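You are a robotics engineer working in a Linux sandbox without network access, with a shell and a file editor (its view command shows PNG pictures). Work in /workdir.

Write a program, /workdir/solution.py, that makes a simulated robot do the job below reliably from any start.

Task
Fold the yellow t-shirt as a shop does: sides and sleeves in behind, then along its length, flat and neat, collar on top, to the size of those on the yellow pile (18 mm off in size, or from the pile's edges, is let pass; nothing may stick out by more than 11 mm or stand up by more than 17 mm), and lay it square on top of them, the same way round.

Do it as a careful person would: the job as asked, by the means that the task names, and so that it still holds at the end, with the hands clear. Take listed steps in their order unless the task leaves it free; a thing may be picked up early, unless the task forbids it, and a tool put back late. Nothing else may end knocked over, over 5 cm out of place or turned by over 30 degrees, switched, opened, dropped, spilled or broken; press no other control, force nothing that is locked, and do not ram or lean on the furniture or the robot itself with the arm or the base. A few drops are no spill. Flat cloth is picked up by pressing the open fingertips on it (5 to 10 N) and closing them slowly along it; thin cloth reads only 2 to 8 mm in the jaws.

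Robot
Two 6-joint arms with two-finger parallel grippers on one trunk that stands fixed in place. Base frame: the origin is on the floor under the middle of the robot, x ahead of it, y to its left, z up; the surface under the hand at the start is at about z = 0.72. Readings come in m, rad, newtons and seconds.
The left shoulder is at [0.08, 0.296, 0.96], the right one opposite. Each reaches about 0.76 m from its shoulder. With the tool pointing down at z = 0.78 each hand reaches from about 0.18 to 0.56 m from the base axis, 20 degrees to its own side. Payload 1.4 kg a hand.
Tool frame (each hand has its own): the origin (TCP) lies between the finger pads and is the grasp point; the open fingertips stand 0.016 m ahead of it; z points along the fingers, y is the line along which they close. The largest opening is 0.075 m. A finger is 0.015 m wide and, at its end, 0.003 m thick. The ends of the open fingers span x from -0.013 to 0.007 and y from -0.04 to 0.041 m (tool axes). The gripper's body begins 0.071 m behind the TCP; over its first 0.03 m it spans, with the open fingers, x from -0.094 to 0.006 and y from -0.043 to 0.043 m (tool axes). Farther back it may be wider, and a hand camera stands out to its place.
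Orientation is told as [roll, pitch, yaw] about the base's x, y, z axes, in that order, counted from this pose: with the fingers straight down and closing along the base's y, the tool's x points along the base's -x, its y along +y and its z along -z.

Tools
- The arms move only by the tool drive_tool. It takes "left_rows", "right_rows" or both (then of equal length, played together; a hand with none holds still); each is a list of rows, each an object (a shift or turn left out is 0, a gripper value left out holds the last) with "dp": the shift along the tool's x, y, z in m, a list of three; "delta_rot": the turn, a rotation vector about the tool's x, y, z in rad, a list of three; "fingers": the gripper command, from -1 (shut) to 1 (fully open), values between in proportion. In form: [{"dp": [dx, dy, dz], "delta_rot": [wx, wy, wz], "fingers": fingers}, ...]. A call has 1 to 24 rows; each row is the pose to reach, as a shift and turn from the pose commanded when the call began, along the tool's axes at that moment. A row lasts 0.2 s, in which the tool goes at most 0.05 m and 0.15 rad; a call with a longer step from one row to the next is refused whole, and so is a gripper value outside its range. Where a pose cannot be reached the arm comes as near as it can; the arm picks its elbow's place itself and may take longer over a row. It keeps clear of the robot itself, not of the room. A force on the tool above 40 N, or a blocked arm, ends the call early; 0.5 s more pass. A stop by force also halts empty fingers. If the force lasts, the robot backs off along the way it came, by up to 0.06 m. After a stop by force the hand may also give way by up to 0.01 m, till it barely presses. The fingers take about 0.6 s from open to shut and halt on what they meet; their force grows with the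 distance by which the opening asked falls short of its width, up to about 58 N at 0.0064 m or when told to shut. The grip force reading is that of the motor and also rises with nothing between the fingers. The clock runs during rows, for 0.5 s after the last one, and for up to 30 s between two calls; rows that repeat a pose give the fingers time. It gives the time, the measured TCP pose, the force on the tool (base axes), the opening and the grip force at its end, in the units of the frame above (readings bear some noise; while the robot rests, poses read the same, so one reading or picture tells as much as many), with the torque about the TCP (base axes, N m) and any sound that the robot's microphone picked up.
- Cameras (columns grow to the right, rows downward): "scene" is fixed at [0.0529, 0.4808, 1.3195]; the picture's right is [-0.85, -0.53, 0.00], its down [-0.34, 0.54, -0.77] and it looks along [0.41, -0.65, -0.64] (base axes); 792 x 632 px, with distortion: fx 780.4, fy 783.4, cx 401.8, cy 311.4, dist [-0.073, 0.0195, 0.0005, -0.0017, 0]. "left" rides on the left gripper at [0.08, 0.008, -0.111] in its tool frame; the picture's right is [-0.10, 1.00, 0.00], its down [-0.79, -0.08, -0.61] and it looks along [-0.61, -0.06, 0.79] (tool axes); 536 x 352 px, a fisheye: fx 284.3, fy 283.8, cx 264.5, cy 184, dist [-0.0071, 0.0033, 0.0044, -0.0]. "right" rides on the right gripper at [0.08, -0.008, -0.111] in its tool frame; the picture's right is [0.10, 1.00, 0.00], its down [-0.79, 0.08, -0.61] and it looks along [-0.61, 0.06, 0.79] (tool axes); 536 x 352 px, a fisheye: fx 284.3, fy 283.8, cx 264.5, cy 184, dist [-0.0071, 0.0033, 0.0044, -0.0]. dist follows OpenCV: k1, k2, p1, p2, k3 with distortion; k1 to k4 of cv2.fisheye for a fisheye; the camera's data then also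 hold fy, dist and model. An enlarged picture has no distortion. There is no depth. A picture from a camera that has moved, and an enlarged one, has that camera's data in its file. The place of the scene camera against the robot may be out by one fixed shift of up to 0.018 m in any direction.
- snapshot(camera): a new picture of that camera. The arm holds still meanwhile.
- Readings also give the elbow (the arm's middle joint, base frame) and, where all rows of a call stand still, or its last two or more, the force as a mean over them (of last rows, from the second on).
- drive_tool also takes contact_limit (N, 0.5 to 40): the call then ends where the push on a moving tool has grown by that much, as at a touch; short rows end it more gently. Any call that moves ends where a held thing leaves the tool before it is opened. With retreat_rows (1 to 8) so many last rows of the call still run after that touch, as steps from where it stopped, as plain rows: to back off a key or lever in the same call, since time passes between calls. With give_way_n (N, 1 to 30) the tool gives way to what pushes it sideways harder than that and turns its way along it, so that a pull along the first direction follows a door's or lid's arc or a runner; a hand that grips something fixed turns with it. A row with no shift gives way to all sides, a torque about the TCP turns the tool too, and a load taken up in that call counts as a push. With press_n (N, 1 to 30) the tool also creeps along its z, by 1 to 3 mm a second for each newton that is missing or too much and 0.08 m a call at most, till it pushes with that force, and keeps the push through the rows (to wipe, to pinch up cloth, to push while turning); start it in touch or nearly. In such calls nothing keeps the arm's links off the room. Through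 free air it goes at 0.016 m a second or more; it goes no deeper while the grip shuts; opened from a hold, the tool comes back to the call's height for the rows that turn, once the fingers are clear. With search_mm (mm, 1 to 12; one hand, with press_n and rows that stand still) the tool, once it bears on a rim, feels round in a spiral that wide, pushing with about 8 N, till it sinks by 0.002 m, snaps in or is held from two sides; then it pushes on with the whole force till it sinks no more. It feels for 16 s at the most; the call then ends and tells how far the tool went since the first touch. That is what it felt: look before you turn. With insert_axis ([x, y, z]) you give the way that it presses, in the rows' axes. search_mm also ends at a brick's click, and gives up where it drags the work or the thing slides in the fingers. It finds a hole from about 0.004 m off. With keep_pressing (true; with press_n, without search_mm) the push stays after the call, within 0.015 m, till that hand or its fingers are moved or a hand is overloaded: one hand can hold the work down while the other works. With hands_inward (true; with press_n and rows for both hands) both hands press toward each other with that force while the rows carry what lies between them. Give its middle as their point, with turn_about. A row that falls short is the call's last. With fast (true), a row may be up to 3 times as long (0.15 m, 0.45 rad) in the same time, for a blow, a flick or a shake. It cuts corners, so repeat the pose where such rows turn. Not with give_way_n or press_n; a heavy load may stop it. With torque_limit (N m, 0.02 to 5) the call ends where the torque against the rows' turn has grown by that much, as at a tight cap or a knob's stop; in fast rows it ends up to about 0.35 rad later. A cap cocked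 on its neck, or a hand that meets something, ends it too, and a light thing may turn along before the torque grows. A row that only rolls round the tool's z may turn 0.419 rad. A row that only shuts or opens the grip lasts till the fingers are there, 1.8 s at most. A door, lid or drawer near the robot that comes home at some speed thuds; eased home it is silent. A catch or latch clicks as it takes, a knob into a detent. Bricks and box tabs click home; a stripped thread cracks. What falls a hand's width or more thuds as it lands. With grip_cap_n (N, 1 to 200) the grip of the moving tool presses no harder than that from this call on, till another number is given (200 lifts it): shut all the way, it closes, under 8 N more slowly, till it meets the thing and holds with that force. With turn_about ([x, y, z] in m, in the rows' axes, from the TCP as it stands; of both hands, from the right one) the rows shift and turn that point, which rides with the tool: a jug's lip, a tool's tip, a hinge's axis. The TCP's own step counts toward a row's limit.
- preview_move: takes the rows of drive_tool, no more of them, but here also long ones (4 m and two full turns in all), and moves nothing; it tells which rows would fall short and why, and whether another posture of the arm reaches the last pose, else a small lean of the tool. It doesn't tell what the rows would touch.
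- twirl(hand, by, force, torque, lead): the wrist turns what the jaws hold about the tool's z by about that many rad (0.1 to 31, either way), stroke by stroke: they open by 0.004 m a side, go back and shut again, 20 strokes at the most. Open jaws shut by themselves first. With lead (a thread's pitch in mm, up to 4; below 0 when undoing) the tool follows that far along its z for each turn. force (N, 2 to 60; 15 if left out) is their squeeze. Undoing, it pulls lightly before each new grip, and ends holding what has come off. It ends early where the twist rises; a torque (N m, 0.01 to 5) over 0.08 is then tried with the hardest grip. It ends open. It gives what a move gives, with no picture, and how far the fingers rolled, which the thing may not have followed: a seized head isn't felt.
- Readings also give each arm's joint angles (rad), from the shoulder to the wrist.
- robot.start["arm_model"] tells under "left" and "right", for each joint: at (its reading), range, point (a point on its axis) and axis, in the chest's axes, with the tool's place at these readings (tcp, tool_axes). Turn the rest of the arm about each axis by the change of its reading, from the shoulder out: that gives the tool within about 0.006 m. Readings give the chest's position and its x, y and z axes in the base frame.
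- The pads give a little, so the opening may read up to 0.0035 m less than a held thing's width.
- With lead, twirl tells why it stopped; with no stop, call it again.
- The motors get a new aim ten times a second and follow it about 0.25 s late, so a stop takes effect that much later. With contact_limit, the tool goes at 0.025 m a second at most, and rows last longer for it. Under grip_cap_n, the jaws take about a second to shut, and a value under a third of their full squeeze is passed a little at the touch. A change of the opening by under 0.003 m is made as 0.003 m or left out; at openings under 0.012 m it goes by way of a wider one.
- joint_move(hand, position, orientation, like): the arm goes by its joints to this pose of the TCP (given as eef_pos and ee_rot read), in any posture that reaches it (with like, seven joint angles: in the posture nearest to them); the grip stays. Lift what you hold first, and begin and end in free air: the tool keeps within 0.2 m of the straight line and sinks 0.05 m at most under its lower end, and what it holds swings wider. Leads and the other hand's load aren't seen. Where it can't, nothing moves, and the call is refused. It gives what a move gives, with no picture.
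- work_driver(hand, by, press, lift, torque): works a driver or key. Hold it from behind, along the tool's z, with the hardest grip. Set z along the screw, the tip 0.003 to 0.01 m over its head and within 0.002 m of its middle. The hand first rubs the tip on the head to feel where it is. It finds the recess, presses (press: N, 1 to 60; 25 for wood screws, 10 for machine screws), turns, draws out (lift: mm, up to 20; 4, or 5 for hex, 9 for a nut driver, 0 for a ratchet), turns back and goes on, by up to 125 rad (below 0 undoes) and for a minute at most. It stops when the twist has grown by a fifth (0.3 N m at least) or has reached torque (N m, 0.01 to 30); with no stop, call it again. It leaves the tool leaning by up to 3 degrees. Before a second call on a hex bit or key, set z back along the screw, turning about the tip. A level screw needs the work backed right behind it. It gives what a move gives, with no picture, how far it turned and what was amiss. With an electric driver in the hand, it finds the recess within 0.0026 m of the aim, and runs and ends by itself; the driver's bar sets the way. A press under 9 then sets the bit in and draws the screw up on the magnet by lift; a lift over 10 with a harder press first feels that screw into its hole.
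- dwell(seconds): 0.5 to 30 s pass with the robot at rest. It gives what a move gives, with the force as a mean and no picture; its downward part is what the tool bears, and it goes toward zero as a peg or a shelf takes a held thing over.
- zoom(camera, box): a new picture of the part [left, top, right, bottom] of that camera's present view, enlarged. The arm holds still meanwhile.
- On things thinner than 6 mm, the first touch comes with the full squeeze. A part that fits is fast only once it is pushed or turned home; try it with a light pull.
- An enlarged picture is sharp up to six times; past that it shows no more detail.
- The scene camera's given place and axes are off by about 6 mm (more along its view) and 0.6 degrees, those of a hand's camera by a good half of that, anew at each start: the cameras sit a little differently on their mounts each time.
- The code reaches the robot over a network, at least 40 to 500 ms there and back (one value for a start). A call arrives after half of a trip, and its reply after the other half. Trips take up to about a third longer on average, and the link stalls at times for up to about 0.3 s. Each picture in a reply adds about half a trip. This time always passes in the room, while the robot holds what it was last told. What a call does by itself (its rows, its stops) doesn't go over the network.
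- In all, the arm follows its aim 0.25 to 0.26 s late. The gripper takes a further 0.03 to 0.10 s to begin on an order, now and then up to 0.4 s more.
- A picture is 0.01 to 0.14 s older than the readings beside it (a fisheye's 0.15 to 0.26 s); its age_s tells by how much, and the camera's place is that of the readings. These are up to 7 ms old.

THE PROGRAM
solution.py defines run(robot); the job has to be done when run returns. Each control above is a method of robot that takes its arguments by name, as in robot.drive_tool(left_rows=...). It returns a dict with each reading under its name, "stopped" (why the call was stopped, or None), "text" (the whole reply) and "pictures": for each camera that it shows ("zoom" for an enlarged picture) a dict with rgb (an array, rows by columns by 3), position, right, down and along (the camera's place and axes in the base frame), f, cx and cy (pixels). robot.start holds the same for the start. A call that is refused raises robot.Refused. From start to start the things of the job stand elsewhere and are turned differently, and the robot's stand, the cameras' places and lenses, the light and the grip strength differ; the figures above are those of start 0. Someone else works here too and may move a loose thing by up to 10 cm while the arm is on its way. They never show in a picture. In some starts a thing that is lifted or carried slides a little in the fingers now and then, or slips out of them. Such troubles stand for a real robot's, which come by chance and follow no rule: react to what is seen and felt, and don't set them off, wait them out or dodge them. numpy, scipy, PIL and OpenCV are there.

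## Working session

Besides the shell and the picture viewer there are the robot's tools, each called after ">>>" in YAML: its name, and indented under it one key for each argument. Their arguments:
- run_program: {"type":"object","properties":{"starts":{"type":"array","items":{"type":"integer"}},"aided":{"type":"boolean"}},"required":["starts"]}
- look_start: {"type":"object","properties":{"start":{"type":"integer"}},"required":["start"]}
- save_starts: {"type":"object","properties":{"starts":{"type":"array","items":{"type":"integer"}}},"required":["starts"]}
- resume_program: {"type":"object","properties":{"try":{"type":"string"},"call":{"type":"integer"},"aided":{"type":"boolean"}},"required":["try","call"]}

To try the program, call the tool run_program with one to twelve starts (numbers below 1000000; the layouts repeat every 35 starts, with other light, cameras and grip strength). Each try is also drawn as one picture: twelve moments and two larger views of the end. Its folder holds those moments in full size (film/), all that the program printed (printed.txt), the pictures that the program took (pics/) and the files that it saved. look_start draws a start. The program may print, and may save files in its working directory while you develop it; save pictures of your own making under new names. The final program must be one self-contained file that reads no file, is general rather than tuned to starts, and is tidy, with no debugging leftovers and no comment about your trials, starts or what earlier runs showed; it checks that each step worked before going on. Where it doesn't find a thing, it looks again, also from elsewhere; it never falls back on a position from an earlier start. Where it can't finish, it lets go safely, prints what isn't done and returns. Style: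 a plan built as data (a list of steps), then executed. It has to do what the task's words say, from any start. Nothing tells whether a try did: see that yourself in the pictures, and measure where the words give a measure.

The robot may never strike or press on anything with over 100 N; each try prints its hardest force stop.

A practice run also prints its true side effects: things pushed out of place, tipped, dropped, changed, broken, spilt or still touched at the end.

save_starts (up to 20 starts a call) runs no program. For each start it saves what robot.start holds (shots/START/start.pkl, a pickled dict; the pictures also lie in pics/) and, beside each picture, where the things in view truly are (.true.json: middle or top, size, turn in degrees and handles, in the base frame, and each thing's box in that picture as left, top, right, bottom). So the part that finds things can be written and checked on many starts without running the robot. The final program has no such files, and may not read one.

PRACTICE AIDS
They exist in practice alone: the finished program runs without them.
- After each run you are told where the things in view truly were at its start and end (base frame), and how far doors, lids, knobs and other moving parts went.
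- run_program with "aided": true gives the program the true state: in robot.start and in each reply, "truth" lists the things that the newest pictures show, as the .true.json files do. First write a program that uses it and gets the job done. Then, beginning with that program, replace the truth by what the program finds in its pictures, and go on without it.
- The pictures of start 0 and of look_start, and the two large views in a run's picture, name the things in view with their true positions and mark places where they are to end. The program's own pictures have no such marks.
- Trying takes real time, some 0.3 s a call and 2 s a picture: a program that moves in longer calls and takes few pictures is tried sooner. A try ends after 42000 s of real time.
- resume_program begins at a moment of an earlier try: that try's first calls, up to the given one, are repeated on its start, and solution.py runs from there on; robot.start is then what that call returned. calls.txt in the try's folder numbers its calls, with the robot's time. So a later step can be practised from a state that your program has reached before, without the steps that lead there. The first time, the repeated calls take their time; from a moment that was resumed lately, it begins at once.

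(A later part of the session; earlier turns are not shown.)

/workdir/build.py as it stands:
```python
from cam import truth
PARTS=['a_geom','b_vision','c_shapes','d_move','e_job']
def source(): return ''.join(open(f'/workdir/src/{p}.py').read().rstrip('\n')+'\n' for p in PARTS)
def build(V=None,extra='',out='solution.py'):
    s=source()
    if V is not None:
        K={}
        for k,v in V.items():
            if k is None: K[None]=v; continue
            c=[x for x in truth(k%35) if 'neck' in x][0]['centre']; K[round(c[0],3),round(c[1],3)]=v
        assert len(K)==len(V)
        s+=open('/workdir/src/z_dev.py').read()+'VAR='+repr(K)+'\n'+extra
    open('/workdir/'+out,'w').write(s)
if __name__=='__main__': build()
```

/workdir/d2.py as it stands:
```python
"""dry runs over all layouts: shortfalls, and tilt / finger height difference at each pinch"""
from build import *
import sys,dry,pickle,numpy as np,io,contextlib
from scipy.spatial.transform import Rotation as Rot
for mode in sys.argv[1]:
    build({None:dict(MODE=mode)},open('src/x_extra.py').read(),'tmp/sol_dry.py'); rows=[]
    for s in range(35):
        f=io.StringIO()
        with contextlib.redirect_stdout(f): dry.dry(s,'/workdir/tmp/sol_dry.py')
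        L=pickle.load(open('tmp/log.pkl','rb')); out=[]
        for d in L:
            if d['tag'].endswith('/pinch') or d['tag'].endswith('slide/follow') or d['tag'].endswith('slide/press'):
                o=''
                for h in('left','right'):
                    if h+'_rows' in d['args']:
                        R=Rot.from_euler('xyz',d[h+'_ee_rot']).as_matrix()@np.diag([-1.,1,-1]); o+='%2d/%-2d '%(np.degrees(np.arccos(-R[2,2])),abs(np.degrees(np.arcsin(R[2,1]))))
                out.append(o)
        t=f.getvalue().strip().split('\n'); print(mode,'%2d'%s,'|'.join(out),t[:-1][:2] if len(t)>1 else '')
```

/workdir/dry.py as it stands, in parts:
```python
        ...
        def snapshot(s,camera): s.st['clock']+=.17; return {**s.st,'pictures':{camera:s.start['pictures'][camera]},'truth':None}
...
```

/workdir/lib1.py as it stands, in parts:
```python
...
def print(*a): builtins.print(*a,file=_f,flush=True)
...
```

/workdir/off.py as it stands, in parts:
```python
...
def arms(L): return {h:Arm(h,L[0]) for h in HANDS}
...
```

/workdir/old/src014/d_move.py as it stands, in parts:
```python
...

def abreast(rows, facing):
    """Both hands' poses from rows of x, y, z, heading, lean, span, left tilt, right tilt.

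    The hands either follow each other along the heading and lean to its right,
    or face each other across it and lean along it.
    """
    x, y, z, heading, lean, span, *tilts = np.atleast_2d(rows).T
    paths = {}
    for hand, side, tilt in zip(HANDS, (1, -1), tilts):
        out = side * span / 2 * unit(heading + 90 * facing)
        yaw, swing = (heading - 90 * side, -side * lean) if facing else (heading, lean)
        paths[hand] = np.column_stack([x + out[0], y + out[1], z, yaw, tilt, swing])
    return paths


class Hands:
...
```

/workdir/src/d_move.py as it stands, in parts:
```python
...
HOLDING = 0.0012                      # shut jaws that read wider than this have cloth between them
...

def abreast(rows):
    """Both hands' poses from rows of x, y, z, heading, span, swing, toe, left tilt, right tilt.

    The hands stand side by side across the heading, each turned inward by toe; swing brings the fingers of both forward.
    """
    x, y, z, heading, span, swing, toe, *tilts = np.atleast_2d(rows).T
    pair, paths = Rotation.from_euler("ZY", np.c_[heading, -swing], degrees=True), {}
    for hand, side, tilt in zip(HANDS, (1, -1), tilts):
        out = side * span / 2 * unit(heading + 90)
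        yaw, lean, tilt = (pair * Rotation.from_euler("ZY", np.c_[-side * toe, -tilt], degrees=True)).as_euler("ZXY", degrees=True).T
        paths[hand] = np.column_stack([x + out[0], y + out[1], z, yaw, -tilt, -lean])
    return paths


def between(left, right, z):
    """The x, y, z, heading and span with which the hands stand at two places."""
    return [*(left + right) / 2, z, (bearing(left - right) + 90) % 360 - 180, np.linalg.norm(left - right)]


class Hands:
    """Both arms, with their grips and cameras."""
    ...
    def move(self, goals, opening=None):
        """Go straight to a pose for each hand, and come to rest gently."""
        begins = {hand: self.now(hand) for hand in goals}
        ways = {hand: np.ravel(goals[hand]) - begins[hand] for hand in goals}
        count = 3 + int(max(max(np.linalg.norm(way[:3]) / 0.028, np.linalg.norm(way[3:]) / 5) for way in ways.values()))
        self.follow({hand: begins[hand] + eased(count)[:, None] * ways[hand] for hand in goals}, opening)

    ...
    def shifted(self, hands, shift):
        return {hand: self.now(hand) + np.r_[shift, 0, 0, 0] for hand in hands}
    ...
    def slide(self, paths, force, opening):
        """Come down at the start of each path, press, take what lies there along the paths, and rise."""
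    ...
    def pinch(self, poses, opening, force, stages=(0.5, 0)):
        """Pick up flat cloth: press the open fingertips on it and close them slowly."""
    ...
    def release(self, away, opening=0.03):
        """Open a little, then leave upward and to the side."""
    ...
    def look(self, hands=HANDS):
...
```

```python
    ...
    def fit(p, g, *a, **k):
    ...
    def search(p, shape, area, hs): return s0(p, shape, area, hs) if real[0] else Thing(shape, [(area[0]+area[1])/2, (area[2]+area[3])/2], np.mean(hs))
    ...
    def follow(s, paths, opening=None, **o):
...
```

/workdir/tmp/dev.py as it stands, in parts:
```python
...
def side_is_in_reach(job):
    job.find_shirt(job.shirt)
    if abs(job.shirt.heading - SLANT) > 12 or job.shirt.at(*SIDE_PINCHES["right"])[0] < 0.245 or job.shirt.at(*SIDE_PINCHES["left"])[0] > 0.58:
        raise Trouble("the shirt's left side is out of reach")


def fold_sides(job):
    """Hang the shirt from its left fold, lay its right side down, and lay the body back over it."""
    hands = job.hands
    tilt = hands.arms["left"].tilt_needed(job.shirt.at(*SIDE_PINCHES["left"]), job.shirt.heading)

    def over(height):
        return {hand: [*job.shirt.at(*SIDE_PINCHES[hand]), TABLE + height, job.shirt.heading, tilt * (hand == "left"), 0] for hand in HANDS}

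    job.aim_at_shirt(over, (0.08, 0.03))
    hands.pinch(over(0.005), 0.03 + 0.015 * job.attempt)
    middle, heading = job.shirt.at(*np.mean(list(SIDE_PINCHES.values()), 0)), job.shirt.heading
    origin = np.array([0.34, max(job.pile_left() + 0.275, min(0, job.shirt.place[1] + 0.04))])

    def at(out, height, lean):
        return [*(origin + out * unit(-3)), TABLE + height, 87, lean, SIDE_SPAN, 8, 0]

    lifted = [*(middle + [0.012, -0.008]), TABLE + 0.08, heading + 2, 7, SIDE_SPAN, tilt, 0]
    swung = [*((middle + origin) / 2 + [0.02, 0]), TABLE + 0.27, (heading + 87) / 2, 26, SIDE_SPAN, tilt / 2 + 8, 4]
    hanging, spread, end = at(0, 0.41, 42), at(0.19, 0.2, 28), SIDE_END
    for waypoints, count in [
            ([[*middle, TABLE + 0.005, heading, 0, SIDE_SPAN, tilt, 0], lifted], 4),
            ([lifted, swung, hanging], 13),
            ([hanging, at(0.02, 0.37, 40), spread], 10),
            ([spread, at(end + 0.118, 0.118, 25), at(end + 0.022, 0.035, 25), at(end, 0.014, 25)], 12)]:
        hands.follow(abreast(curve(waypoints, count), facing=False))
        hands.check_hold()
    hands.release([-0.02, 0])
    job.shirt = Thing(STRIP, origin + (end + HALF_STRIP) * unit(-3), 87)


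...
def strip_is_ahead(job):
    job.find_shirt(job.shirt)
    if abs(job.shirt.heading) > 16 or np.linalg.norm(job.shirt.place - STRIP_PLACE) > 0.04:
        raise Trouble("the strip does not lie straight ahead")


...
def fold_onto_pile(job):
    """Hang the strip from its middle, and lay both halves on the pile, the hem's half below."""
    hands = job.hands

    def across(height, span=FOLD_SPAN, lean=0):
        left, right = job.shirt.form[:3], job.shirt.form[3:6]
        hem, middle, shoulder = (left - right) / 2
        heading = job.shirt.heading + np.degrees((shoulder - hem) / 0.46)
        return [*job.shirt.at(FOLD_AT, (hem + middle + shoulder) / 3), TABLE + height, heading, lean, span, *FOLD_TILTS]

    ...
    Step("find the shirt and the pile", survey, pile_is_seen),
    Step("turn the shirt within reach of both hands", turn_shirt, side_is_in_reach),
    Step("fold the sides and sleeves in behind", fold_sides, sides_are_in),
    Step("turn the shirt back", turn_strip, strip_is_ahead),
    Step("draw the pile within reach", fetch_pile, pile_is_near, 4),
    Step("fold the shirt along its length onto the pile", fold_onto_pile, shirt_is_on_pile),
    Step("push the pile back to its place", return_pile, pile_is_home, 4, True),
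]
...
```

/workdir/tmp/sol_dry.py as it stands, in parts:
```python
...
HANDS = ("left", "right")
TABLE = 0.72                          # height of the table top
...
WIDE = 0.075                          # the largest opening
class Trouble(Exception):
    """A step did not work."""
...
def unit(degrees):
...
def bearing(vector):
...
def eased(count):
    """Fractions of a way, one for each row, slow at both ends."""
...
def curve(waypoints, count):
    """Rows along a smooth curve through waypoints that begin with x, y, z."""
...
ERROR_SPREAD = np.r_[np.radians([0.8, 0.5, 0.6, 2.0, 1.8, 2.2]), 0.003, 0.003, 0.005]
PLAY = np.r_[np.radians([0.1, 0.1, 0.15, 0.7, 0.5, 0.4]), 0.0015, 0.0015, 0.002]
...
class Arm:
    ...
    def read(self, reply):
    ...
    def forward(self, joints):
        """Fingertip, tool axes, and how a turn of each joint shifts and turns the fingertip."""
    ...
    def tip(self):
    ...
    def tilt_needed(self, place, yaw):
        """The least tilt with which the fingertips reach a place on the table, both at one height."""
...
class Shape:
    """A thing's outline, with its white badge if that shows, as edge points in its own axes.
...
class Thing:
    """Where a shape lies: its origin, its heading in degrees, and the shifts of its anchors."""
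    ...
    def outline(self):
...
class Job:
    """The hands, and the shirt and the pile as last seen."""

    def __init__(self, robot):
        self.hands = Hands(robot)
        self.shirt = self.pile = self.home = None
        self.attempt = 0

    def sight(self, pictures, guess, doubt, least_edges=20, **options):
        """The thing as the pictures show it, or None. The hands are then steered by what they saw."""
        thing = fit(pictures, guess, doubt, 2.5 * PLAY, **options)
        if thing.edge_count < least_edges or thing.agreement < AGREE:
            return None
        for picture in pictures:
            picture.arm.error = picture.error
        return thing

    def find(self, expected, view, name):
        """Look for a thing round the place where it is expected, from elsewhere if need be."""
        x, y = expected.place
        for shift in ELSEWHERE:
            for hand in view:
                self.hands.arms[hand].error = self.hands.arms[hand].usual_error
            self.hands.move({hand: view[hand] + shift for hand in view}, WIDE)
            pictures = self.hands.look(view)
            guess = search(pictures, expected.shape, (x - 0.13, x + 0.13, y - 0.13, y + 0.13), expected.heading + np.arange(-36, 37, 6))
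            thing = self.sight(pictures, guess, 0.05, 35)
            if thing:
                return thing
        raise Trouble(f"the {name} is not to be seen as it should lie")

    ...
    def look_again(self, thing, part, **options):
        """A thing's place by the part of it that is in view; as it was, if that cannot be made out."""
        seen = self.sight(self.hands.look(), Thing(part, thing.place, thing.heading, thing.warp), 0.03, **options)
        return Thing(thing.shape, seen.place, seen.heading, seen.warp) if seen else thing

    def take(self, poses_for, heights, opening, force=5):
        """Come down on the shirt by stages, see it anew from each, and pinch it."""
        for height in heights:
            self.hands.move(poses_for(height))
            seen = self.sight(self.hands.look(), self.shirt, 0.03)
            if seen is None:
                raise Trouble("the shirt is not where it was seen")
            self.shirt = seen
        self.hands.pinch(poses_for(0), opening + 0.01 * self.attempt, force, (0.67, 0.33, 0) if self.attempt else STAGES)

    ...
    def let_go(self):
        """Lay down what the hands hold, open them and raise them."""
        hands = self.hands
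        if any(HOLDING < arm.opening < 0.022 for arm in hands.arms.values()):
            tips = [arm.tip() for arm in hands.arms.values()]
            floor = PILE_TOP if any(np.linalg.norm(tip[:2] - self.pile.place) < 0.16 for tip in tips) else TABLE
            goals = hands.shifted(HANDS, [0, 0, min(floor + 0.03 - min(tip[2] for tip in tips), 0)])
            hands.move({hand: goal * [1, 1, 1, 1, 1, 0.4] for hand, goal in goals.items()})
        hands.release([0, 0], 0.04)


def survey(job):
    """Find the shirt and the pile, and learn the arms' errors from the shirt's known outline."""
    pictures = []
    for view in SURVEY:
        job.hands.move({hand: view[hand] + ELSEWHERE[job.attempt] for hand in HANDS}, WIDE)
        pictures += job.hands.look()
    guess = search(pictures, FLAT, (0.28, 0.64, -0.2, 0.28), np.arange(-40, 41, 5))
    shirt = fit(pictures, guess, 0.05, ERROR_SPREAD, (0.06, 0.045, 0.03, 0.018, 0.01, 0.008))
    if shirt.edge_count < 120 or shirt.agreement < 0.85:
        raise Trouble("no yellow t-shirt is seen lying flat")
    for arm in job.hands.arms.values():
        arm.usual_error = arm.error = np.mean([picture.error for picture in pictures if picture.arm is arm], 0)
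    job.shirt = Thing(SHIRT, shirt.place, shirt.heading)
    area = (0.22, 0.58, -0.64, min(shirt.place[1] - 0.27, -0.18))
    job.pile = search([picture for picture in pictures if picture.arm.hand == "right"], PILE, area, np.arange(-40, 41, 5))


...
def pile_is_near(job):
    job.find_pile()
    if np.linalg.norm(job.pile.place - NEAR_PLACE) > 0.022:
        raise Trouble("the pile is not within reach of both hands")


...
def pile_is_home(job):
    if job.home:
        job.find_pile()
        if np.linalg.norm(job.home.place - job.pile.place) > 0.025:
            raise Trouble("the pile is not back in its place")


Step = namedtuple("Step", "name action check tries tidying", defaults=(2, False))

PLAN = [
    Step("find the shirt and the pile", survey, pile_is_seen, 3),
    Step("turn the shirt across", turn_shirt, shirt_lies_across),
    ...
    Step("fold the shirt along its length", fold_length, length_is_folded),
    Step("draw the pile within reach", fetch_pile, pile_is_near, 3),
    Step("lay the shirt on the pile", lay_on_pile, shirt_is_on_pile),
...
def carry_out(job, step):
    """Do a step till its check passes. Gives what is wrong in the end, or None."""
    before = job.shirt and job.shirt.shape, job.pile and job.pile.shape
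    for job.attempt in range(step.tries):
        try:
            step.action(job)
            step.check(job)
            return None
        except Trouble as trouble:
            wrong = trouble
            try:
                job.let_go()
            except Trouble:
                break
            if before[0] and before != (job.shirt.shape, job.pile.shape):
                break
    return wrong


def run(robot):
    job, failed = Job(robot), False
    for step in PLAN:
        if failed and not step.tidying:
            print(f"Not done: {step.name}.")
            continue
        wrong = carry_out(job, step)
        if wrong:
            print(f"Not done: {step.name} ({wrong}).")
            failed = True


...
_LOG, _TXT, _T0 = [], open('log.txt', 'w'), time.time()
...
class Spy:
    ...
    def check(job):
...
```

```bash
cd /workdir; mkdir -p old/src017; cp src/*.py old/src017/
cat > src/c_shapes.py <<'E'


# ---------------------------------------------------------------- the shirts

HEM, SHOULDER, NECK = -0.2435, 0.231, 0.2435      # places along the flat shirt, from its middle
BADGE = 0.1165
WIDTH, LENGTH, PILE_TOP = 0.215, 0.244, TABLE + 0.058
HALF = 0.099                                      # half the width of the strip that the side folds leave
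COLLAR = [(NECK, 0.071), (0.257, 0.059), (0.2465, 0.038), (0.242, 0.015)]
OPEN_SIDE = [(HEM, 0.184), (0.0515, 0.185), (0.0385, 0.222), (0.1395, 0.286), (0.2155, 0.150)]


def both_sides(left, *height):
    return [(u, v, *height) for u, v in left] + [(u, -v, *height) for u, v in reversed(left)]


FLAT = Shape(both_sides(OPEN_SIDE + COLLAR, TABLE + 0.0035), TABLE + 0.006, 0.002, (BADGE, 0))
SHIRT = Shape(FLAT.corners, FLAT.top, 0.002, FLAT.badge, both_sides([(HEM, 0.184), (0.05, 0.185), (0.14, 0.286)]) + [(NECK, 0)])
STRIP = Shape(both_sides([(HEM, HALF), (SHOULDER, HALF)] + COLLAR, TABLE + 0.010), TABLE + 0.013, 0.004, FLAT.badge,
              both_sides([(HEM, HALF), (0, HALF), (SHOULDER, HALF)]) + [FLAT.badge])
PILE = Shape([(u, v, TABLE + 0.048) for u, v in [
    (-0.106, 0.090), (-0.052, 0.098), (0.024, 0.103), (0.090, 0.103), (0.123, 0.072), (0.120, -0.050), (0.113, -0.090),
    (0.090, -0.112), (0.0, -0.112), (-0.050, -0.108), (-0.110, -0.099), (-0.114, -0.040), (-0.110, 0.045)]],
    TABLE + 0.053, 0.003, (-0.014, 0.003), tall=True)
PILE_NEAR_HALF = Shape(PILE.corners, PILE.top, 0.003, PILE.badge, keep=lambda point: point[0] < 0, tall=True)
ON_PILE = Shape(both_sides([(-0.122, 0.102), (0.105, 0.11), (0.122, 0.075)], PILE_TOP + 0.012), PILE_TOP + 0.025, 0.004, (-0.01, 0),
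                both_sides([(-0.122, 0.102), (0.105, 0.11)]) + [(-0.01, 0)], tall=True)
E
python - <<'E'
s=open('/workdir/src/d_move.py').read()
a=s.index('def abreast'); b=s.index('def between')
s=s[:a]+'''def abreast(rows, facing):
    """Both hands' poses from rows of x, y, z, heading, span, swing, left tilt, right tilt.

    The hands stand side by side across the heading and close along it; swing brings the fingers of both
    forward. The right hand is turned to the left, and the left one either faces it or is turned alike.
    """
    x, y, z, heading, span, swing, *tilts = np.atleast_2d(rows).T
    paths = {}
    for hand, side, tilt in zip(HANDS, (1, -1), tilts):
        out, turn = side * span / 2 * unit(heading + 90), -side if facing else 1
        paths[hand] = np.column_stack([x + out[0], y + out[1], z, heading + 90 * turn, tilt, swing * turn])
    return paths


'''+s[b:]
open('/workdir/src/d_move.py','w').write(s)
E
cat > src/e_job.py <<'E'


# ---------------------------------------------------------------- the job

ELSEWHERE = np.array([[0, 0, 0, 0, 0, 0], [0.03, 0.04, 0.05, 15, 0, 0], [-0.02, -0.04, 0.07, -15, -8, 0]])
SURVEY = [{"left": [0.28, 0.20, 0.975, -10, 0, 0], "right": [0.28, -0.30, 0.975, -10, 0, 0]},
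          {"left": [0.28, 0.20, 0.975, -35, 0, 0], "right": [0.28, -0.15, 0.975, 25, 0, 0]}]
PARKED = [0.32, 0.30, 0.96, -20, 0, 0]
SLANT = 53                            # the heading at which both hands reach the shirt's left side
SIDE_PINCHES = [(0.208, 0.095), (HEM + 0.025, 0.095)]
SIDE_SPAN = 0.428
SIDE_END = -0.018
STRIP_PLACE = np.array([0.43, 0.115])
FOLD_AT = -0.006
FOLD_SPAN, FOLD_TILTS, FOLD_OPENING, FOLD_FORCE = 0.16, (25, 20), 0.05, 15
LAY = [(0.145, 0.29, 45), (0.14, 0.235, 42), (0.01, 0.125, 33), (-0.06, 0.055, 26)]
STAGES = (0.5, 0)
AGREE = 0.6


class Job:
    """The hands, and the shirt and the pile as last seen."""

    def __init__(self, robot):
        self.hands = Hands(robot)
        self.shirt = self.pile = self.home = None
        self.attempt = 0

    def sight(self, pictures, guess, doubt, least_edges=20):
        """The thing as the pictures show it, or None. The hands are then steered by what they saw."""
        thing = fit(pictures, guess, doubt, 2.5 * PLAY)
        if thing.edge_count < least_edges or thing.agreement < AGREE:
            return None
        for picture in pictures:
            picture.arm.error = picture.error
        return thing

    def find(self, expected, view, name):
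        """Look for a thing round the place where it is expected, from elsewhere if need be."""
        x, y = expected.place
        for shift in ELSEWHERE:
            for hand in view:
                self.hands.arms[hand].error = self.hands.arms[hand].usual_error
            self.hands.move({hand: view[hand] + shift for hand in view}, WIDE)
            pictures = self.hands.look(view)
            guess = search(pictures, expected.shape, (x - 0.13, x + 0.13, y - 0.13, y + 0.13), expected.heading + np.arange(-42, 43, 6))
            thing = self.sight(pictures, guess, 0.05, 35)
            if thing:
                return thing
        raise Trouble(f"the {name} is not to be seen as it should lie")

    def find_shirt(self):
        y = self.shirt.place[1]
        view = {"left": [0.30, y + 0.17, 0.965, -15, 0, 0], "right": [0.28, min(y - 0.17, -0.1), 0.965, 22, 0, 0]}
        self.shirt = self.find(self.shirt, view, "shirt")

    def find_pile(self):
        view = {"right": [*self.pile.at(-0.05, 0), self.pile.shape.top + 0.19, self.pile.heading, 0, 0]}
        self.pile = self.find(self.pile, view, "pile")

    def look_again(self, thing, part):
        """A thing's place by the part of it that is in view; as it was, if that cannot be made out."""
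        seen = self.sight(self.hands.look(), Thing(part, thing.place, thing.heading, thing.warp), 0.03)
        return Thing(thing.shape, seen.place, seen.heading, seen.warp) if seen else thing

    def take(self, poses_for, heights, opening, force):
        """Come down on the shirt by stages, see it anew from each, and pinch it."""
        for height in heights:
            self.hands.move(poses_for(height))
            self.shirt = self.look_again(self.shirt, self.shirt.shape)
        self.hands.pinch(poses_for(0), opening + 0.01 * self.attempt, force, (0.67, 0.33, 0) if self.attempt else STAGES)

    def turn(self, place, heading, points, yaw, opening, delay):
        """Slide the shirt to a new place and heading under both hands; a delay over 1 holds the shift back."""
        shirt, count = self.shirt, int(np.clip(abs(heading - self.shirt.heading) / 4.4, 10, 22))
        paths = {hand: [] for hand in HANDS}
        for k in np.r_[0, eased(count)]:
            stage = Thing(shirt.shape, shirt.place + (place - shirt.place) * k ** delay, shirt.heading + (heading - shirt.heading) * k, shirt.warp)
            for hand, point in zip(HANDS, np.array(points) * (1 + 0.01 * k)):
                paths[hand].append([*stage.at(*point), shirt.shape.top, stage.heading + yaw, 0, 0])
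        self.hands.slide({hand: np.array(path) for hand, path in paths.items()}, 5, opening)
        self.shirt = Thing(shirt.shape, place, heading)

    def pile_left(self):
        return max(self.pile.at(u, WIDTH / 2 + 0.008)[1] for u in (-LENGTH / 2, LENGTH / 2))

    def let_go(self):
        """Lay down what the hands hold, open them and raise them."""
        hands = self.hands
        if any(HOLDING < arm.opening < 0.022 for arm in hands.arms.values()):
            tips = [arm.tip() for arm in hands.arms.values()]
            floor = PILE_TOP if any(np.linalg.norm(tip[:2] - self.pile.place) < 0.16 for tip in tips) else TABLE
            goals = hands.shifted(HANDS, [0, 0, min(floor + 0.03 - min(tip[2] for tip in tips), 0)])
            hands.move({hand: goal * [1, 1, 1, 1, 1, 0.4] for hand, goal in goals.items()})
        hands.release([0, 0], 0.04)


def survey(job):
    """Find the shirt and the pile, and learn the arms' errors from the shirt's known outline."""
    pictures = []
    for view in SURVEY:
        job.hands.move({hand: view[hand] + ELSEWHERE[job.attempt] for hand in HANDS}, WIDE)
        pictures += job.hands.look()
    guess = search(pictures, FLAT, (0.28, 0.64, -0.2, 0.28), np.arange(-40, 41, 5))
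    shirt = fit(pictures, guess, 0.05, ERROR_SPREAD, (0.06, 0.045, 0.03, 0.018, 0.01, 0.008))
    if shirt.edge_count < 120 or shirt.agreement < 0.85:
        raise Trouble("no yellow t-shirt is seen lying flat")
    for arm in job.hands.arms.values():
        arm.usual_error = arm.error = np.mean([picture.error for picture in pictures if picture.arm is arm], 0)
    job.shirt = Thing(SHIRT, shirt.place, shirt.heading)
    area = (0.22, 0.58, -0.64, min(shirt.place[1] - 0.27, -0.18))
    job.pile = search([picture for picture in pictures if picture.arm.hand == "right"], PILE, area, np.arange(-40, 41, 5))


def pile_is_seen(job):
    job.find_pile()


def turn_shirt(job):
    job.find_shirt()
    shirt = job.shirt
    room = np.clip(job.pile_left() + 0.315 - shirt.place[1], 0, 0.03) * (job.attempt == 0)
    sleeve = np.clip(0.61 - shirt.at(0, 0.17)[0], 0.07, 0.1)
    job.turn(np.array([0.495, shirt.place[1] + room]), SLANT, [(sleeve, 0.17), (-0.14, -0.115)], -30, 0.05, 0.8)


def side_is_in_reach(job):
    job.find_shirt()
    far, near = (job.shirt.at(*pinch)[0] for pinch in SIDE_PINCHES)
    if abs(job.shirt.heading - SLANT) > 12 or near < 0.245 or far > 0.58:
        raise Trouble("the shirt's left side is out of reach")


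def fold_sides(job):
    """Hang the shirt from its left fold, lay its right side down, and lay the body back over it."""
    hands = job.hands
    tilt = hands.arms["left"].tilt_needed(job.shirt.at(*SIDE_PINCHES[0]), job.shirt.heading)

    def over(height):
        return np.r_[between(*(job.shirt.at(*pinch) for pinch in SIDE_PINCHES), SHIRT.top + height), 0, tilt, 0]

    def at(out, height, swing):
        return [*(origin + out * unit(-3)), TABLE + height, -3, SIDE_SPAN, swing, 8, 0]

    job.take(lambda height: abreast(over(height), False), (0.08, 0.03), 0.03, 5)
    begin, origin = over(0), np.array([0.34, max(job.pile_left() + 0.275, min(0, job.shirt.place[1] + 0.04))])
    lifted = [*(begin[:2] + [0.012, -0.008]), TABLE + 0.08, begin[3] + 2, SIDE_SPAN, 7, tilt, 0]
    swung = [*((begin[:2] + origin) / 2 + [0.02, 0]), TABLE + 0.27, (begin[3] - 3) / 2, SIDE_SPAN, 26, tilt / 2 + 8, 4]
    hanging, spread = at(0, 0.41, 42), at(0.19, 0.2, 28)
    for waypoints, count in [
            ([begin, lifted], 4),
            ([lifted, swung, hanging], 13),
            ([hanging, at(0.02, 0.37, 40), spread], 10),
            ([spread, at(SIDE_END + 0.118, 0.118, 25), at(SIDE_END + 0.022, 0.035, 25), at(SIDE_END, 0.014, 25)], 12)]:
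        hands.carry(abreast(curve(waypoints, count), False))
    hands.release([-0.02, 0])
    job.shirt = Thing(STRIP, origin + (SIDE_END + HALF) * unit(-3), 87)


def sides_are_in(job):
    job.find_shirt()


def turn_strip(job):
    job.turn(STRIP_PLACE, -3, [(0.115, 0.06), (-0.105, -0.06)], -45, WIDE, 2)


def strip_is_ahead(job):
    job.find_shirt()
    if abs(job.shirt.heading) > 16 or np.linalg.norm(job.shirt.place - STRIP_PLACE) > 0.04:
        raise Trouble("the strip does not lie straight ahead")


def near_pile(home):
    """The pile where both hands reach it, turned so that a straight push on its side takes it home."""
    y = -0.18
    place = np.array([np.clip(home.place[0] + (home.place[1] - y) * np.tan(np.radians(home.heading)), 0.39, 0.43), y])
    return Thing(PILE, place, np.clip(bearing(home.place - place) + 90, -20, 20))


def fetch_pile(job):
    """Press on the middle of the pile and draw it."""
    job.find_pile()
    job.home = job.home or job.pile
    pile, goal = job.pile, near_pile(job.home)
    begin, way = np.r_[pile.place, PILE_TOP, pile.heading, 0, 0], np.r_[goal.place - pile.place, 0, goal.heading - pile.heading, 0, 0]
    steps = np.r_[0, eased(int(np.clip(np.linalg.norm(way[:2]) / 0.015, 8, 24)))]
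    job.hands.slide({"right": begin + steps[:, None] * way}, 10, WIDE)
    job.pile = goal


def pile_is_near(job):
    job.find_pile()
    if np.linalg.norm(job.pile.place - near_pile(job.home).place) > 0.022:
        raise Trouble("the pile is not within reach of both hands")


def fold_onto_pile(job):
    """Hang the strip from its middle, and lay both halves on the pile, the hem's half below."""
    hands = job.hands

    def across(height, span=FOLD_SPAN, swing=0):
        hem, middle, shoulder = ((job.shirt.at(u, HALF) + job.shirt.at(u, -HALF)) / 2 for u in (HEM, 0, SHOULDER))
        heading = bearing(shoulder - hem)
        middle += unit(heading) * ((job.shirt.at(BADGE, 0) - middle) @ unit(heading) - BADGE + FOLD_AT)
        return [*middle, STRIP.top + height, heading, span, swing, *FOLD_TILTS]

    def on_pile(along, height, swing):
        return [*job.pile.at(along, 0), PILE_TOP + height, job.pile.heading, FOLD_SPAN, swing, FOLD_TILTS[0] + 5 * (height > 0.2), FOLD_TILTS[1]]

    def carry(waypoints, count):
        hands.carry(abreast(curve(waypoints, count), True))

    job.take(lambda height: abreast(across(height, FOLD_SPAN + max(height - 0.04, 0)), True), (0.14, 0.04), FOLD_OPENING, FOLD_FORCE)
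    end = -LENGTH / 2 + (FOLD_OPENING + 0.01 * job.attempt) / 2 - 0.003
    lifted = across(0.07, swing=4)
    hanging = np.add(across(0.32, swing=32), [0.03, -0.06, 0, (job.pile.heading - job.shirt.heading) / 2, 0, 0, 0, 0])
    carry([across(0), lifted], 4)
    carry([lifted, across(0.16, swing=12), hanging, on_pile(*LAY[0])], 17)
    job.pile = job.look_again(job.pile, PILE)
    carry([on_pile(*stage) for stage in LAY[:-1]], 10)
    job.pile = job.look_again(job.pile, PILE_NEAR_HALF)
    carry([on_pile(*stage) for stage in LAY[-2:] + [(end + 0.012, 0.024, 24), (end, 0.016, 24)]], 10)
    hands.release(-0.012 * unit(job.pile.heading), 0.04)
    hands.move({"left": PARKED, "right": [*job.pile.at(-0.05, -0.06), 0.98, job.pile.heading + 20, 0, 0]}, WIDE)
    job.pile = Thing(ON_PILE, job.pile.place, job.pile.heading)


def shirt_is_on_pile(job):
    job.find_pile()


def push_pile(job, travel, heading):
    """Push on the lowest shirt's left side with both fingertips, and steer it to a heading on the way."""
    hands, pile = job.hands, job.pile
    steps = np.r_[0, eased(int(np.clip(travel / 0.013 + 3, 6, 20)))]
    headings = pile.heading + steps * np.clip(heading - pile.heading, -180 * travel, 180 * travel)
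    ways = unit(headings - 90).T
    places = pile.place + np.cumsum(ways * np.diff(steps, prepend=0)[:, None], 0) * travel

    def at(i, back=0, z=TABLE + 0.011):
        return [*(places[i] - ways[i] * (WIDTH / 2 + back)), z, headings[i] + 90, -15, 0]

    hands.move({"right": at(0, 0.045, 0.88)}, WIDE)
    hands.move({"right": at(0, 0.045)})
    hands.follow({"right": [at(0, 0.03), at(0, 0.015)] + [at(i) for i in range(len(steps))]})
    hands.follow({"right": curve([at(-1), at(-1, 0.03, TABLE + 0.02), at(-1, 0.04, 0.88)], 7)})
    job.pile = Thing(pile.shape, places[-1], headings[-1])


def return_pile(job):
    """Push the pile home by stages, and turn it toward its first heading in the last one."""
    if job.home is None:
        return
    job.hands.move({"left": PARKED})
    for _ in range(4):
        way = job.home.place - job.pile.place
        left, straight = way @ unit(job.pile.heading - 90), bearing(way) + 90
        if left < 0.015:
            break
        if left > 0.16:
            push_pile(job, min(left - 0.1, 0.14), 1.5 * straight - 0.5 * job.pile.heading)
        else:
            push_pile(job, left, np.average([2 * straight - job.pile.heading, job.home.heading], weights=[left ** 2, 0.19 ** 2]))
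        job.find_pile()


def pile_is_home(job):
    if job.home and (np.linalg.norm(job.home.place - job.pile.place) > 0.04 or abs(job.home.heading - job.pile.heading) > 25):
        raise Trouble("the pile is not back in its place")


Step = namedtuple("Step", "name action check tries tidying", defaults=(3, False))

PLAN = [
    Step("find the shirt and the pile", survey, pile_is_seen),
    Step("turn the shirt within reach of both hands", turn_shirt, side_is_in_reach),
    Step("fold the sides and sleeves in behind", fold_sides, sides_are_in),
    Step("turn the shirt back", turn_strip, strip_is_ahead),
    Step("draw the pile within reach", fetch_pile, pile_is_near),
    Step("fold the shirt along its length onto the pile", fold_onto_pile, shirt_is_on_pile),
    Step("push the pile back to its place", return_pile, pile_is_home, 1, True),
]


def carry_out(job, step):
    """Do a step till its check passes. Gives what is wrong in the end, or None."""
    before = job.shirt and job.shirt.shape, job.pile and job.pile.shape
    for job.attempt in range(step.tries):
        try:
            if job.attempt and step.action in (fold_sides, turn_strip, fold_onto_pile):
                job.find_shirt()
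            step.action(job)
            step.check(job)
            return None
        except Trouble as trouble:
            wrong = trouble
            try:
                job.let_go()
            except Trouble:
                break
            if before[0] and before != (job.shirt.shape, job.pile.shape):
                break
    return wrong


def run(robot):
    job, failed = Job(robot), False
    for step in PLAN:
        if failed and not step.tidying:
            print(f"Not done: {step.name}.")
            continue
        wrong = carry_out(job, step)
        if wrong:
            print(f"Not done: {step.name} ({wrong}).")
            failed = True
E
cat > src/x_extra.py <<'E'
def EXTRA():
    d0 = Spy.drive_tool
    def drive_tool(s, **a):
        r = d0(s, **a); tag = _LOG[-1]['tag']
        if any(k in tag for k in globals().get('SCENE_AFTER', ())): s.snapshot('scene')
        return r
    Spy.drive_tool = drive_tool
SCENE_AFTER = ('carry', 'release', 'push_pile/follow')
E
sed -i "/MODE == 'B'/d" src/x_ghost.py
cat > mk9.py <<'E'
from build import *
import sys
LAYS=dict(place=[(0.145,0.29,45),(0.14,0.235,42),(0.01,0.125,33),(-0.06,0.055,26)],
          edge=[(0.19,0.27,45),(0.18,0.195,42),(0.10,0.125,35),(0.0,0.06,28)],
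          drag=[(0.25,0.26,45),(0.235,0.185,42),(0.13,0.085,33),(0.02,0.04,27)])
S=[5,3,4,26,7,13,16,30,9,29,34,8]; V={}
for i,s in enumerate(S):
    span=[.12,.16][i//3%2]; f,o=[(12,.05),(20,.06)][i//6]
    V[s]=dict(LAY=list(LAYS.values())[i%3],FOLD_SPAN=span,FOLD_TILTS=(32,28) if span<.14 else (25,20),FOLD_FORCE=f,FOLD_OPENING=o)
build(V,open('src/x_ghost.py' if sys.argv[1:] else 'src/x_extra.py').read()); print(list(V))
E
python mk9.py; python dry.py 5 3 4 26 7 13 16 30 9 29 34 8; sed -i 's/build({None:dict(MODE=mode)}/build({None:{}}/' d2.py; python d2.py A | head -12
```

```text
[5, 3, 4, 26, 7, 13, 16, 30, 9, 29, 34, 8]
5 clock 155 cpu 1.7
3 clock 177 cpu 2.0
4 clock 157 cpu 1.8
26 clock 151 cpu 1.9
7 clock 135 cpu 1.6
13 clock 174 cpu 1.9
16 clock 135 cpu 1.6
30 clock 156 cpu 1.8
9 clock 175 cpu 2.0
29 clock 174 cpu 2.0
34 clock 152 cpu 1.9
8 clock 154 cpu 1.9
A  0  6/2   0/0  | 0/0   2/0  | 0/0   0/0  | 0/0   0/0  | 5/2   0/0  | 0/0  | 0/0  |24/0  19/0   
A  1  9/3   0/0  | 0/0   0/0  | 0/0   0/0  | 0/0   0/0  | 5/2   0/0  | 0/0  | 0/0  |24/0  19/0   
A  2  3/0   0/0  | 0/0   0/0  | 0/0   0/0  | 0/0   0/0  | 5/2   0/0  | 0/0  | 0/0  |24/0  19/0   
A  3 24/6   0/0  | 0/0   0/0  | 2/0   0/0  | 0/0   0/0  | 5/2   0/0  | 1/0  | 0/0  |24/0  19/0   
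A  4  0/0   0/0  | 0/0   0/0  | 0/0   0/0  | 0/0   0/0  | 5/2   0/0  | 0/0  | 0/0  |24/0  19/0   
A  5  0/0   0/0  | 0/0   0/0  | 0/0   0/0  | 0/0   0/0  | 5/2   0/0  | 0/0  | 0/0  |24/0  19/0   
A  6  0/0   0/0  | 0/0   3/0  | 0/0   0/0  | 0/0   0/0  | 5/2   0/0  | 0/0  | 0/0  |24/0  19/0   
A  7 14/7   0/0  | 0/0   8/1  | 0/0   0/0  | 0/0   7/0  | 5/2   0/0  | 0/0  | 0/0  |24/0  19/0   
A  8 15/6   0/0  | 0/0   2/0  | 0/0   0/0  | 0/0   0/0  | 5/2   0/0  | 0/0  | 0/0  |24/0  19/0   
A  9  8/3   0/0  | 0/0   3/0  | 0/0   0/0  | 0/0   0/0  | 5/2   0/0  | 0/0  | 0/0  |24/0  19/0   
A 10 11/2   0/0  | 0/0   0/0  | 0/0   0/0  | 0/0   0/0  | 5/2   0/0  | 0/0  | 0/0  |24/0  19/0   
A 11 10/4   0/0  | 0/0   0/0  | 0/0   0/0  | 0/0   0/0  | 5/2   0/0  | 0/0  | 0/0  |24/0  19/0   
```

```bash
cd /workdir; python mk9.py ghost
```

```text
[5, 3, 4, 26, 7, 13, 16, 30, 9, 29, 34, 8]
```

>>> run_program:
  starts: [5,4,26,16,9]
  aided: true

```text
start 5: the program ran to its end; ended at 157 s after 90 calls; force stops 0; side effects: none; picture: runs/018_start5/film.png
truly, at the start (base frame, m): yellow t-shirt middle [0.42, -0.006, 0.722], its own corners (two of the hem, then the upper outer ends) [[0.163, 0.18, 0.722], [0.158, -0.185, 0.723], [0.543, -0.282, 0.723], [0.551, 0.266, 0.723]], the middle of its top edge [0.644, -0.01, 0.722], 100% lying open; folded yellow t-shirt middle [0.328, -0.399, 0.772], turned -76.0 degrees; folded yellow t-shirt middle [0.34, -0.393, 0.751], turned -75.0 degrees; folded yellow t-shirt middle [0.333, -0.389, 0.73], turned -78.0 degrees; red tape gun middle [0.364, 0.464, 0.749], turned 10.0 degrees
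truly, at the end (base frame, m): yellow t-shirt middle [0.42, -0.006, 0.722], its own corners (two of the hem, then the upper outer ends) [[0.163, 0.18, 0.722], [0.158, -0.185, 0.723], [0.543, -0.282, 0.723], [0.551, 0.266, 0.723]], the middle of its top edge [0.644, -0.01, 0.722], 100% lying open; folded yellow t-shirt middle [0.328, -0.399, 0.772], turned -76.0 degrees; folded yellow t-shirt middle [0.34, -0.393, 0.751], turned -75.0 degrees; folded yellow t-shirt middle [0.333, -0.389, 0.73], turned -78.0 degrees; red tape gun middle [0.364, 0.464, 0.749], turned 10.0 degrees

start 4: the program ran to its end; ended at 153 s after 90 calls; force stops 0; side effects: none; picture: runs/018_start4/film.png
truly, at the start (base frame, m): yellow t-shirt middle [0.434, 0.064, 0.722], its own corners (two of the hem, then the upper outer ends) [[0.173, 0.245, 0.722], [0.175, -0.12, 0.723], [0.562, -0.21, 0.723], [0.559, 0.339, 0.723]], the middle of its top edge [0.658, 0.065, 0.722], 100% lying open; folded yellow t-shirt middle [0.31, -0.403, 0.772], turned -90.0 degrees; red tape gun middle [0.364, 0.464, 0.749], turned 10.0 degrees; folded yellow t-shirt middle [0.321, -0.404, 0.751], turned -89.0 degrees; folded yellow t-shirt middle [0.313, -0.4, 0.73], turned -92.0 degrees
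truly, at the end (base frame, m): yellow t-shirt middle [0.434, 0.064, 0.722], its own corners (two of the hem, then the upper outer ends) [[0.173, 0.245, 0.722], [0.175, -0.12, 0.723], [0.562, -0.21, 0.723], [0.559, 0.339, 0.723]], the middle of its top edge [0.658, 0.065, 0.722], 100% lying open; folded yellow t-shirt middle [0.31, -0.403, 0.772], turned -90.0 degrees; folded yellow t-shirt middle [0.321, -0.404, 0.751], turned -89.0 degrees; folded yellow t-shirt middle [0.313, -0.4, 0.73], turned -92.0 degrees; red tape gun middle [0.364, 0.464, 0.749], turned 10.0 degrees
truly, parts that move: brown carton right top flap turns from 90 (shut) to 0 (open) degrees: -0 at the start, -0 to -0 on the way, -0 at the end

start 26: the program ran to its end; ended at 175 s after 88 calls; force stops 0; side effects: none; picture: runs/018_start26/film.png
truly, at the start (base frame, m): yellow t-shirt middle [0.481, 0.152, 0.722], its own corners (two of the hem, then the upper outer ends) [[0.219, 0.331, 0.722], [0.224, -0.034, 0.723], [0.612, -0.12, 0.723], [0.604, 0.428, 0.723]], the middle of its top edge [0.705, 0.155, 0.722], 100% lying open; folded yellow t-shirt middle [0.483, -0.343, 0.772], turned -86.0 degrees; folded yellow t-shirt middle [0.496, -0.34, 0.751], turned -85.0 degrees; folded yellow t-shirt middle [0.489, -0.337, 0.73], turned -88.0 degrees; red tape gun middle [0.414, 0.564, 0.749], turned 10.0 degrees
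truly, at the end (base frame, m): yellow t-shirt middle [0.481, 0.152, 0.722], its own corners (two of the hem, then the upper outer ends) [[0.219, 0.331, 0.722], [0.224, -0.034, 0.723], [0.612, -0.12, 0.723], [0.604, 0.428, 0.723]], the middle of its top edge [0.705, 0.155, 0.722], 100% lying open; folded yellow t-shirt middle [0.483, -0.343, 0.772], turned -86.0 degrees; folded yellow t-shirt middle [0.496, -0.34, 0.751], turned -85.0 degrees; folded yellow t-shirt middle [0.489, -0.337, 0.73], turned -88.0 degrees; red tape gun middle [0.414, 0.564, 0.749], turned 10.0 degrees

start 16: the program ran to its end; ended at 131 s after 80 calls; force stops 0; side effects: none; picture: runs/018_start16/film.png
truly, at the start (base frame, m): yellow t-shirt middle [0.458, 0.095, 0.722], its own corners (two of the hem, then the upper outer ends) [[0.199, 0.278, 0.722], [0.198, -0.087, 0.723], [0.584, -0.18, 0.722], [0.585, 0.369, 0.723]], the middle of its top edge [0.682, 0.095, 0.722], 100% lying open; folded yellow t-shirt middle [0.355, -0.312, 0.772], turned -74.0 degrees; folded yellow t-shirt middle [0.367, -0.307, 0.751], turned -73.0 degrees; folded yellow t-shirt middle [0.36, -0.302, 0.73], turned -75.0 degrees; red tape gun middle [0.364, 0.564, 0.749], turned 10.0 degrees
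truly, at the end (base frame, m): yellow t-shirt middle [0.458, 0.095, 0.722], its own corners (two of the hem, then the upper outer ends) [[0.199, 0.278, 0.722], [0.198, -0.087, 0.723], [0.584, -0.18, 0.722], [0.585, 0.369, 0.723]], the middle of its top edge [0.682, 0.095, 0.722], 100% lying open; folded yellow t-shirt middle [0.351, -0.329, 0.772], turned -75.0 degrees; folded yellow t-shirt middle [0.363, -0.32, 0.751], turned -74.0 degrees; folded yellow t-shirt middle [0.356, -0.316, 0.73], turned -77.0 degrees; red tape gun middle [0.364, 0.564, 0.749], turned 10.0 degrees

start 9: the program ran to its end; ended at 145 s after 88 calls; force stops 0; side effects: none; picture: runs/018_start9/film.png
truly, at the start (base frame, m): yellow t-shirt middle [0.504, 0.095, 0.722], its own corners (two of the hem, then the upper outer ends) [[0.235, 0.264, 0.722], [0.255, -0.101, 0.723], [0.645, -0.172, 0.722], [0.616, 0.376, 0.722]], the middle of its top edge [0.728, 0.108, 0.722], 100% lying open; red tape gun middle [0.414, 0.514, 0.749], turned 10.0 degrees
truly, at the end (base frame, m): yellow t-shirt middle [0.504, 0.095, 0.722], its own corners (two of the hem, then the upper outer ends) [[0.235, 0.264, 0.722], [0.255, -0.101, 0.723], [0.645, -0.172, 0.722], [0.616, 0.376, 0.722]], the middle of its top edge [0.728, 0.108, 0.722], 100% lying open; folded yellow t-shirt middle [0.514, -0.382, 0.772], turned -91.0 degrees; folded yellow t-shirt middle [0.517, -0.38, 0.73], turned -92.0 degrees; red tape gun middle [0.414, 0.514, 0.749], turned 10.0 degrees
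truly, parts that move: brown carton right top flap turns from 90 (shut) to 0 (open) degrees: -0 at the start, -0 to -0 on the way, -0 at the end
```

```bash
cd /workdir; for d in runs/018_*; do echo == $d; grep -E "PREV|>>|TROUBLE|stopped" $d/log.txt | grep -v -i "all rows\|every row" | cut -c1-330 | awk '!/PREV/ || /short|meet|REF/' | head -14; done; grep PREV runs/018_start5/log.txt | head -2 | cut -c1-300
```

```text
== runs/018_start16
== runs/018_start26
== runs/018_start4
== runs/018_start5
PREV turn_shirt/turn/slide/<lambda>/move/follow right hand would fall short: row 5 (row 5: the arm would meet the robot's body; short by 0.006 m and 0.0 rad; no clear posture reaches the last pose from here; it does with the tool turned by [-0.227, 0.14, -0.017] rad about the base axes)
== runs/018_start9
PREV turn_shirt/turn/slide/move/follow every row is in reach
PREV turn_shirt/turn/slide/<lambda>/move/follow right hand would fall short: row 5 (row 5: the arm would meet the robot's body; short by 0.006 m and 0.0 rad; no clear posture reaches the last pose from here; it does with the tool turned by [-0.227, 0.14, -0.017] rad about the base axes)
```

```bash
cd /workdir; sed -i 's/(-0.14, -0.115)\], -30, 0.05, 0.8)/(-0.14, -0.115)], -40, 0.05, 0.8)/' src/e_job.py; python mk9.py; python dry.py 5
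```

```text
[5, 3, 4, 26, 7, 13, 16, 30, 9, 29, 34, 8]
5 clock 156 cpu 1.9
```

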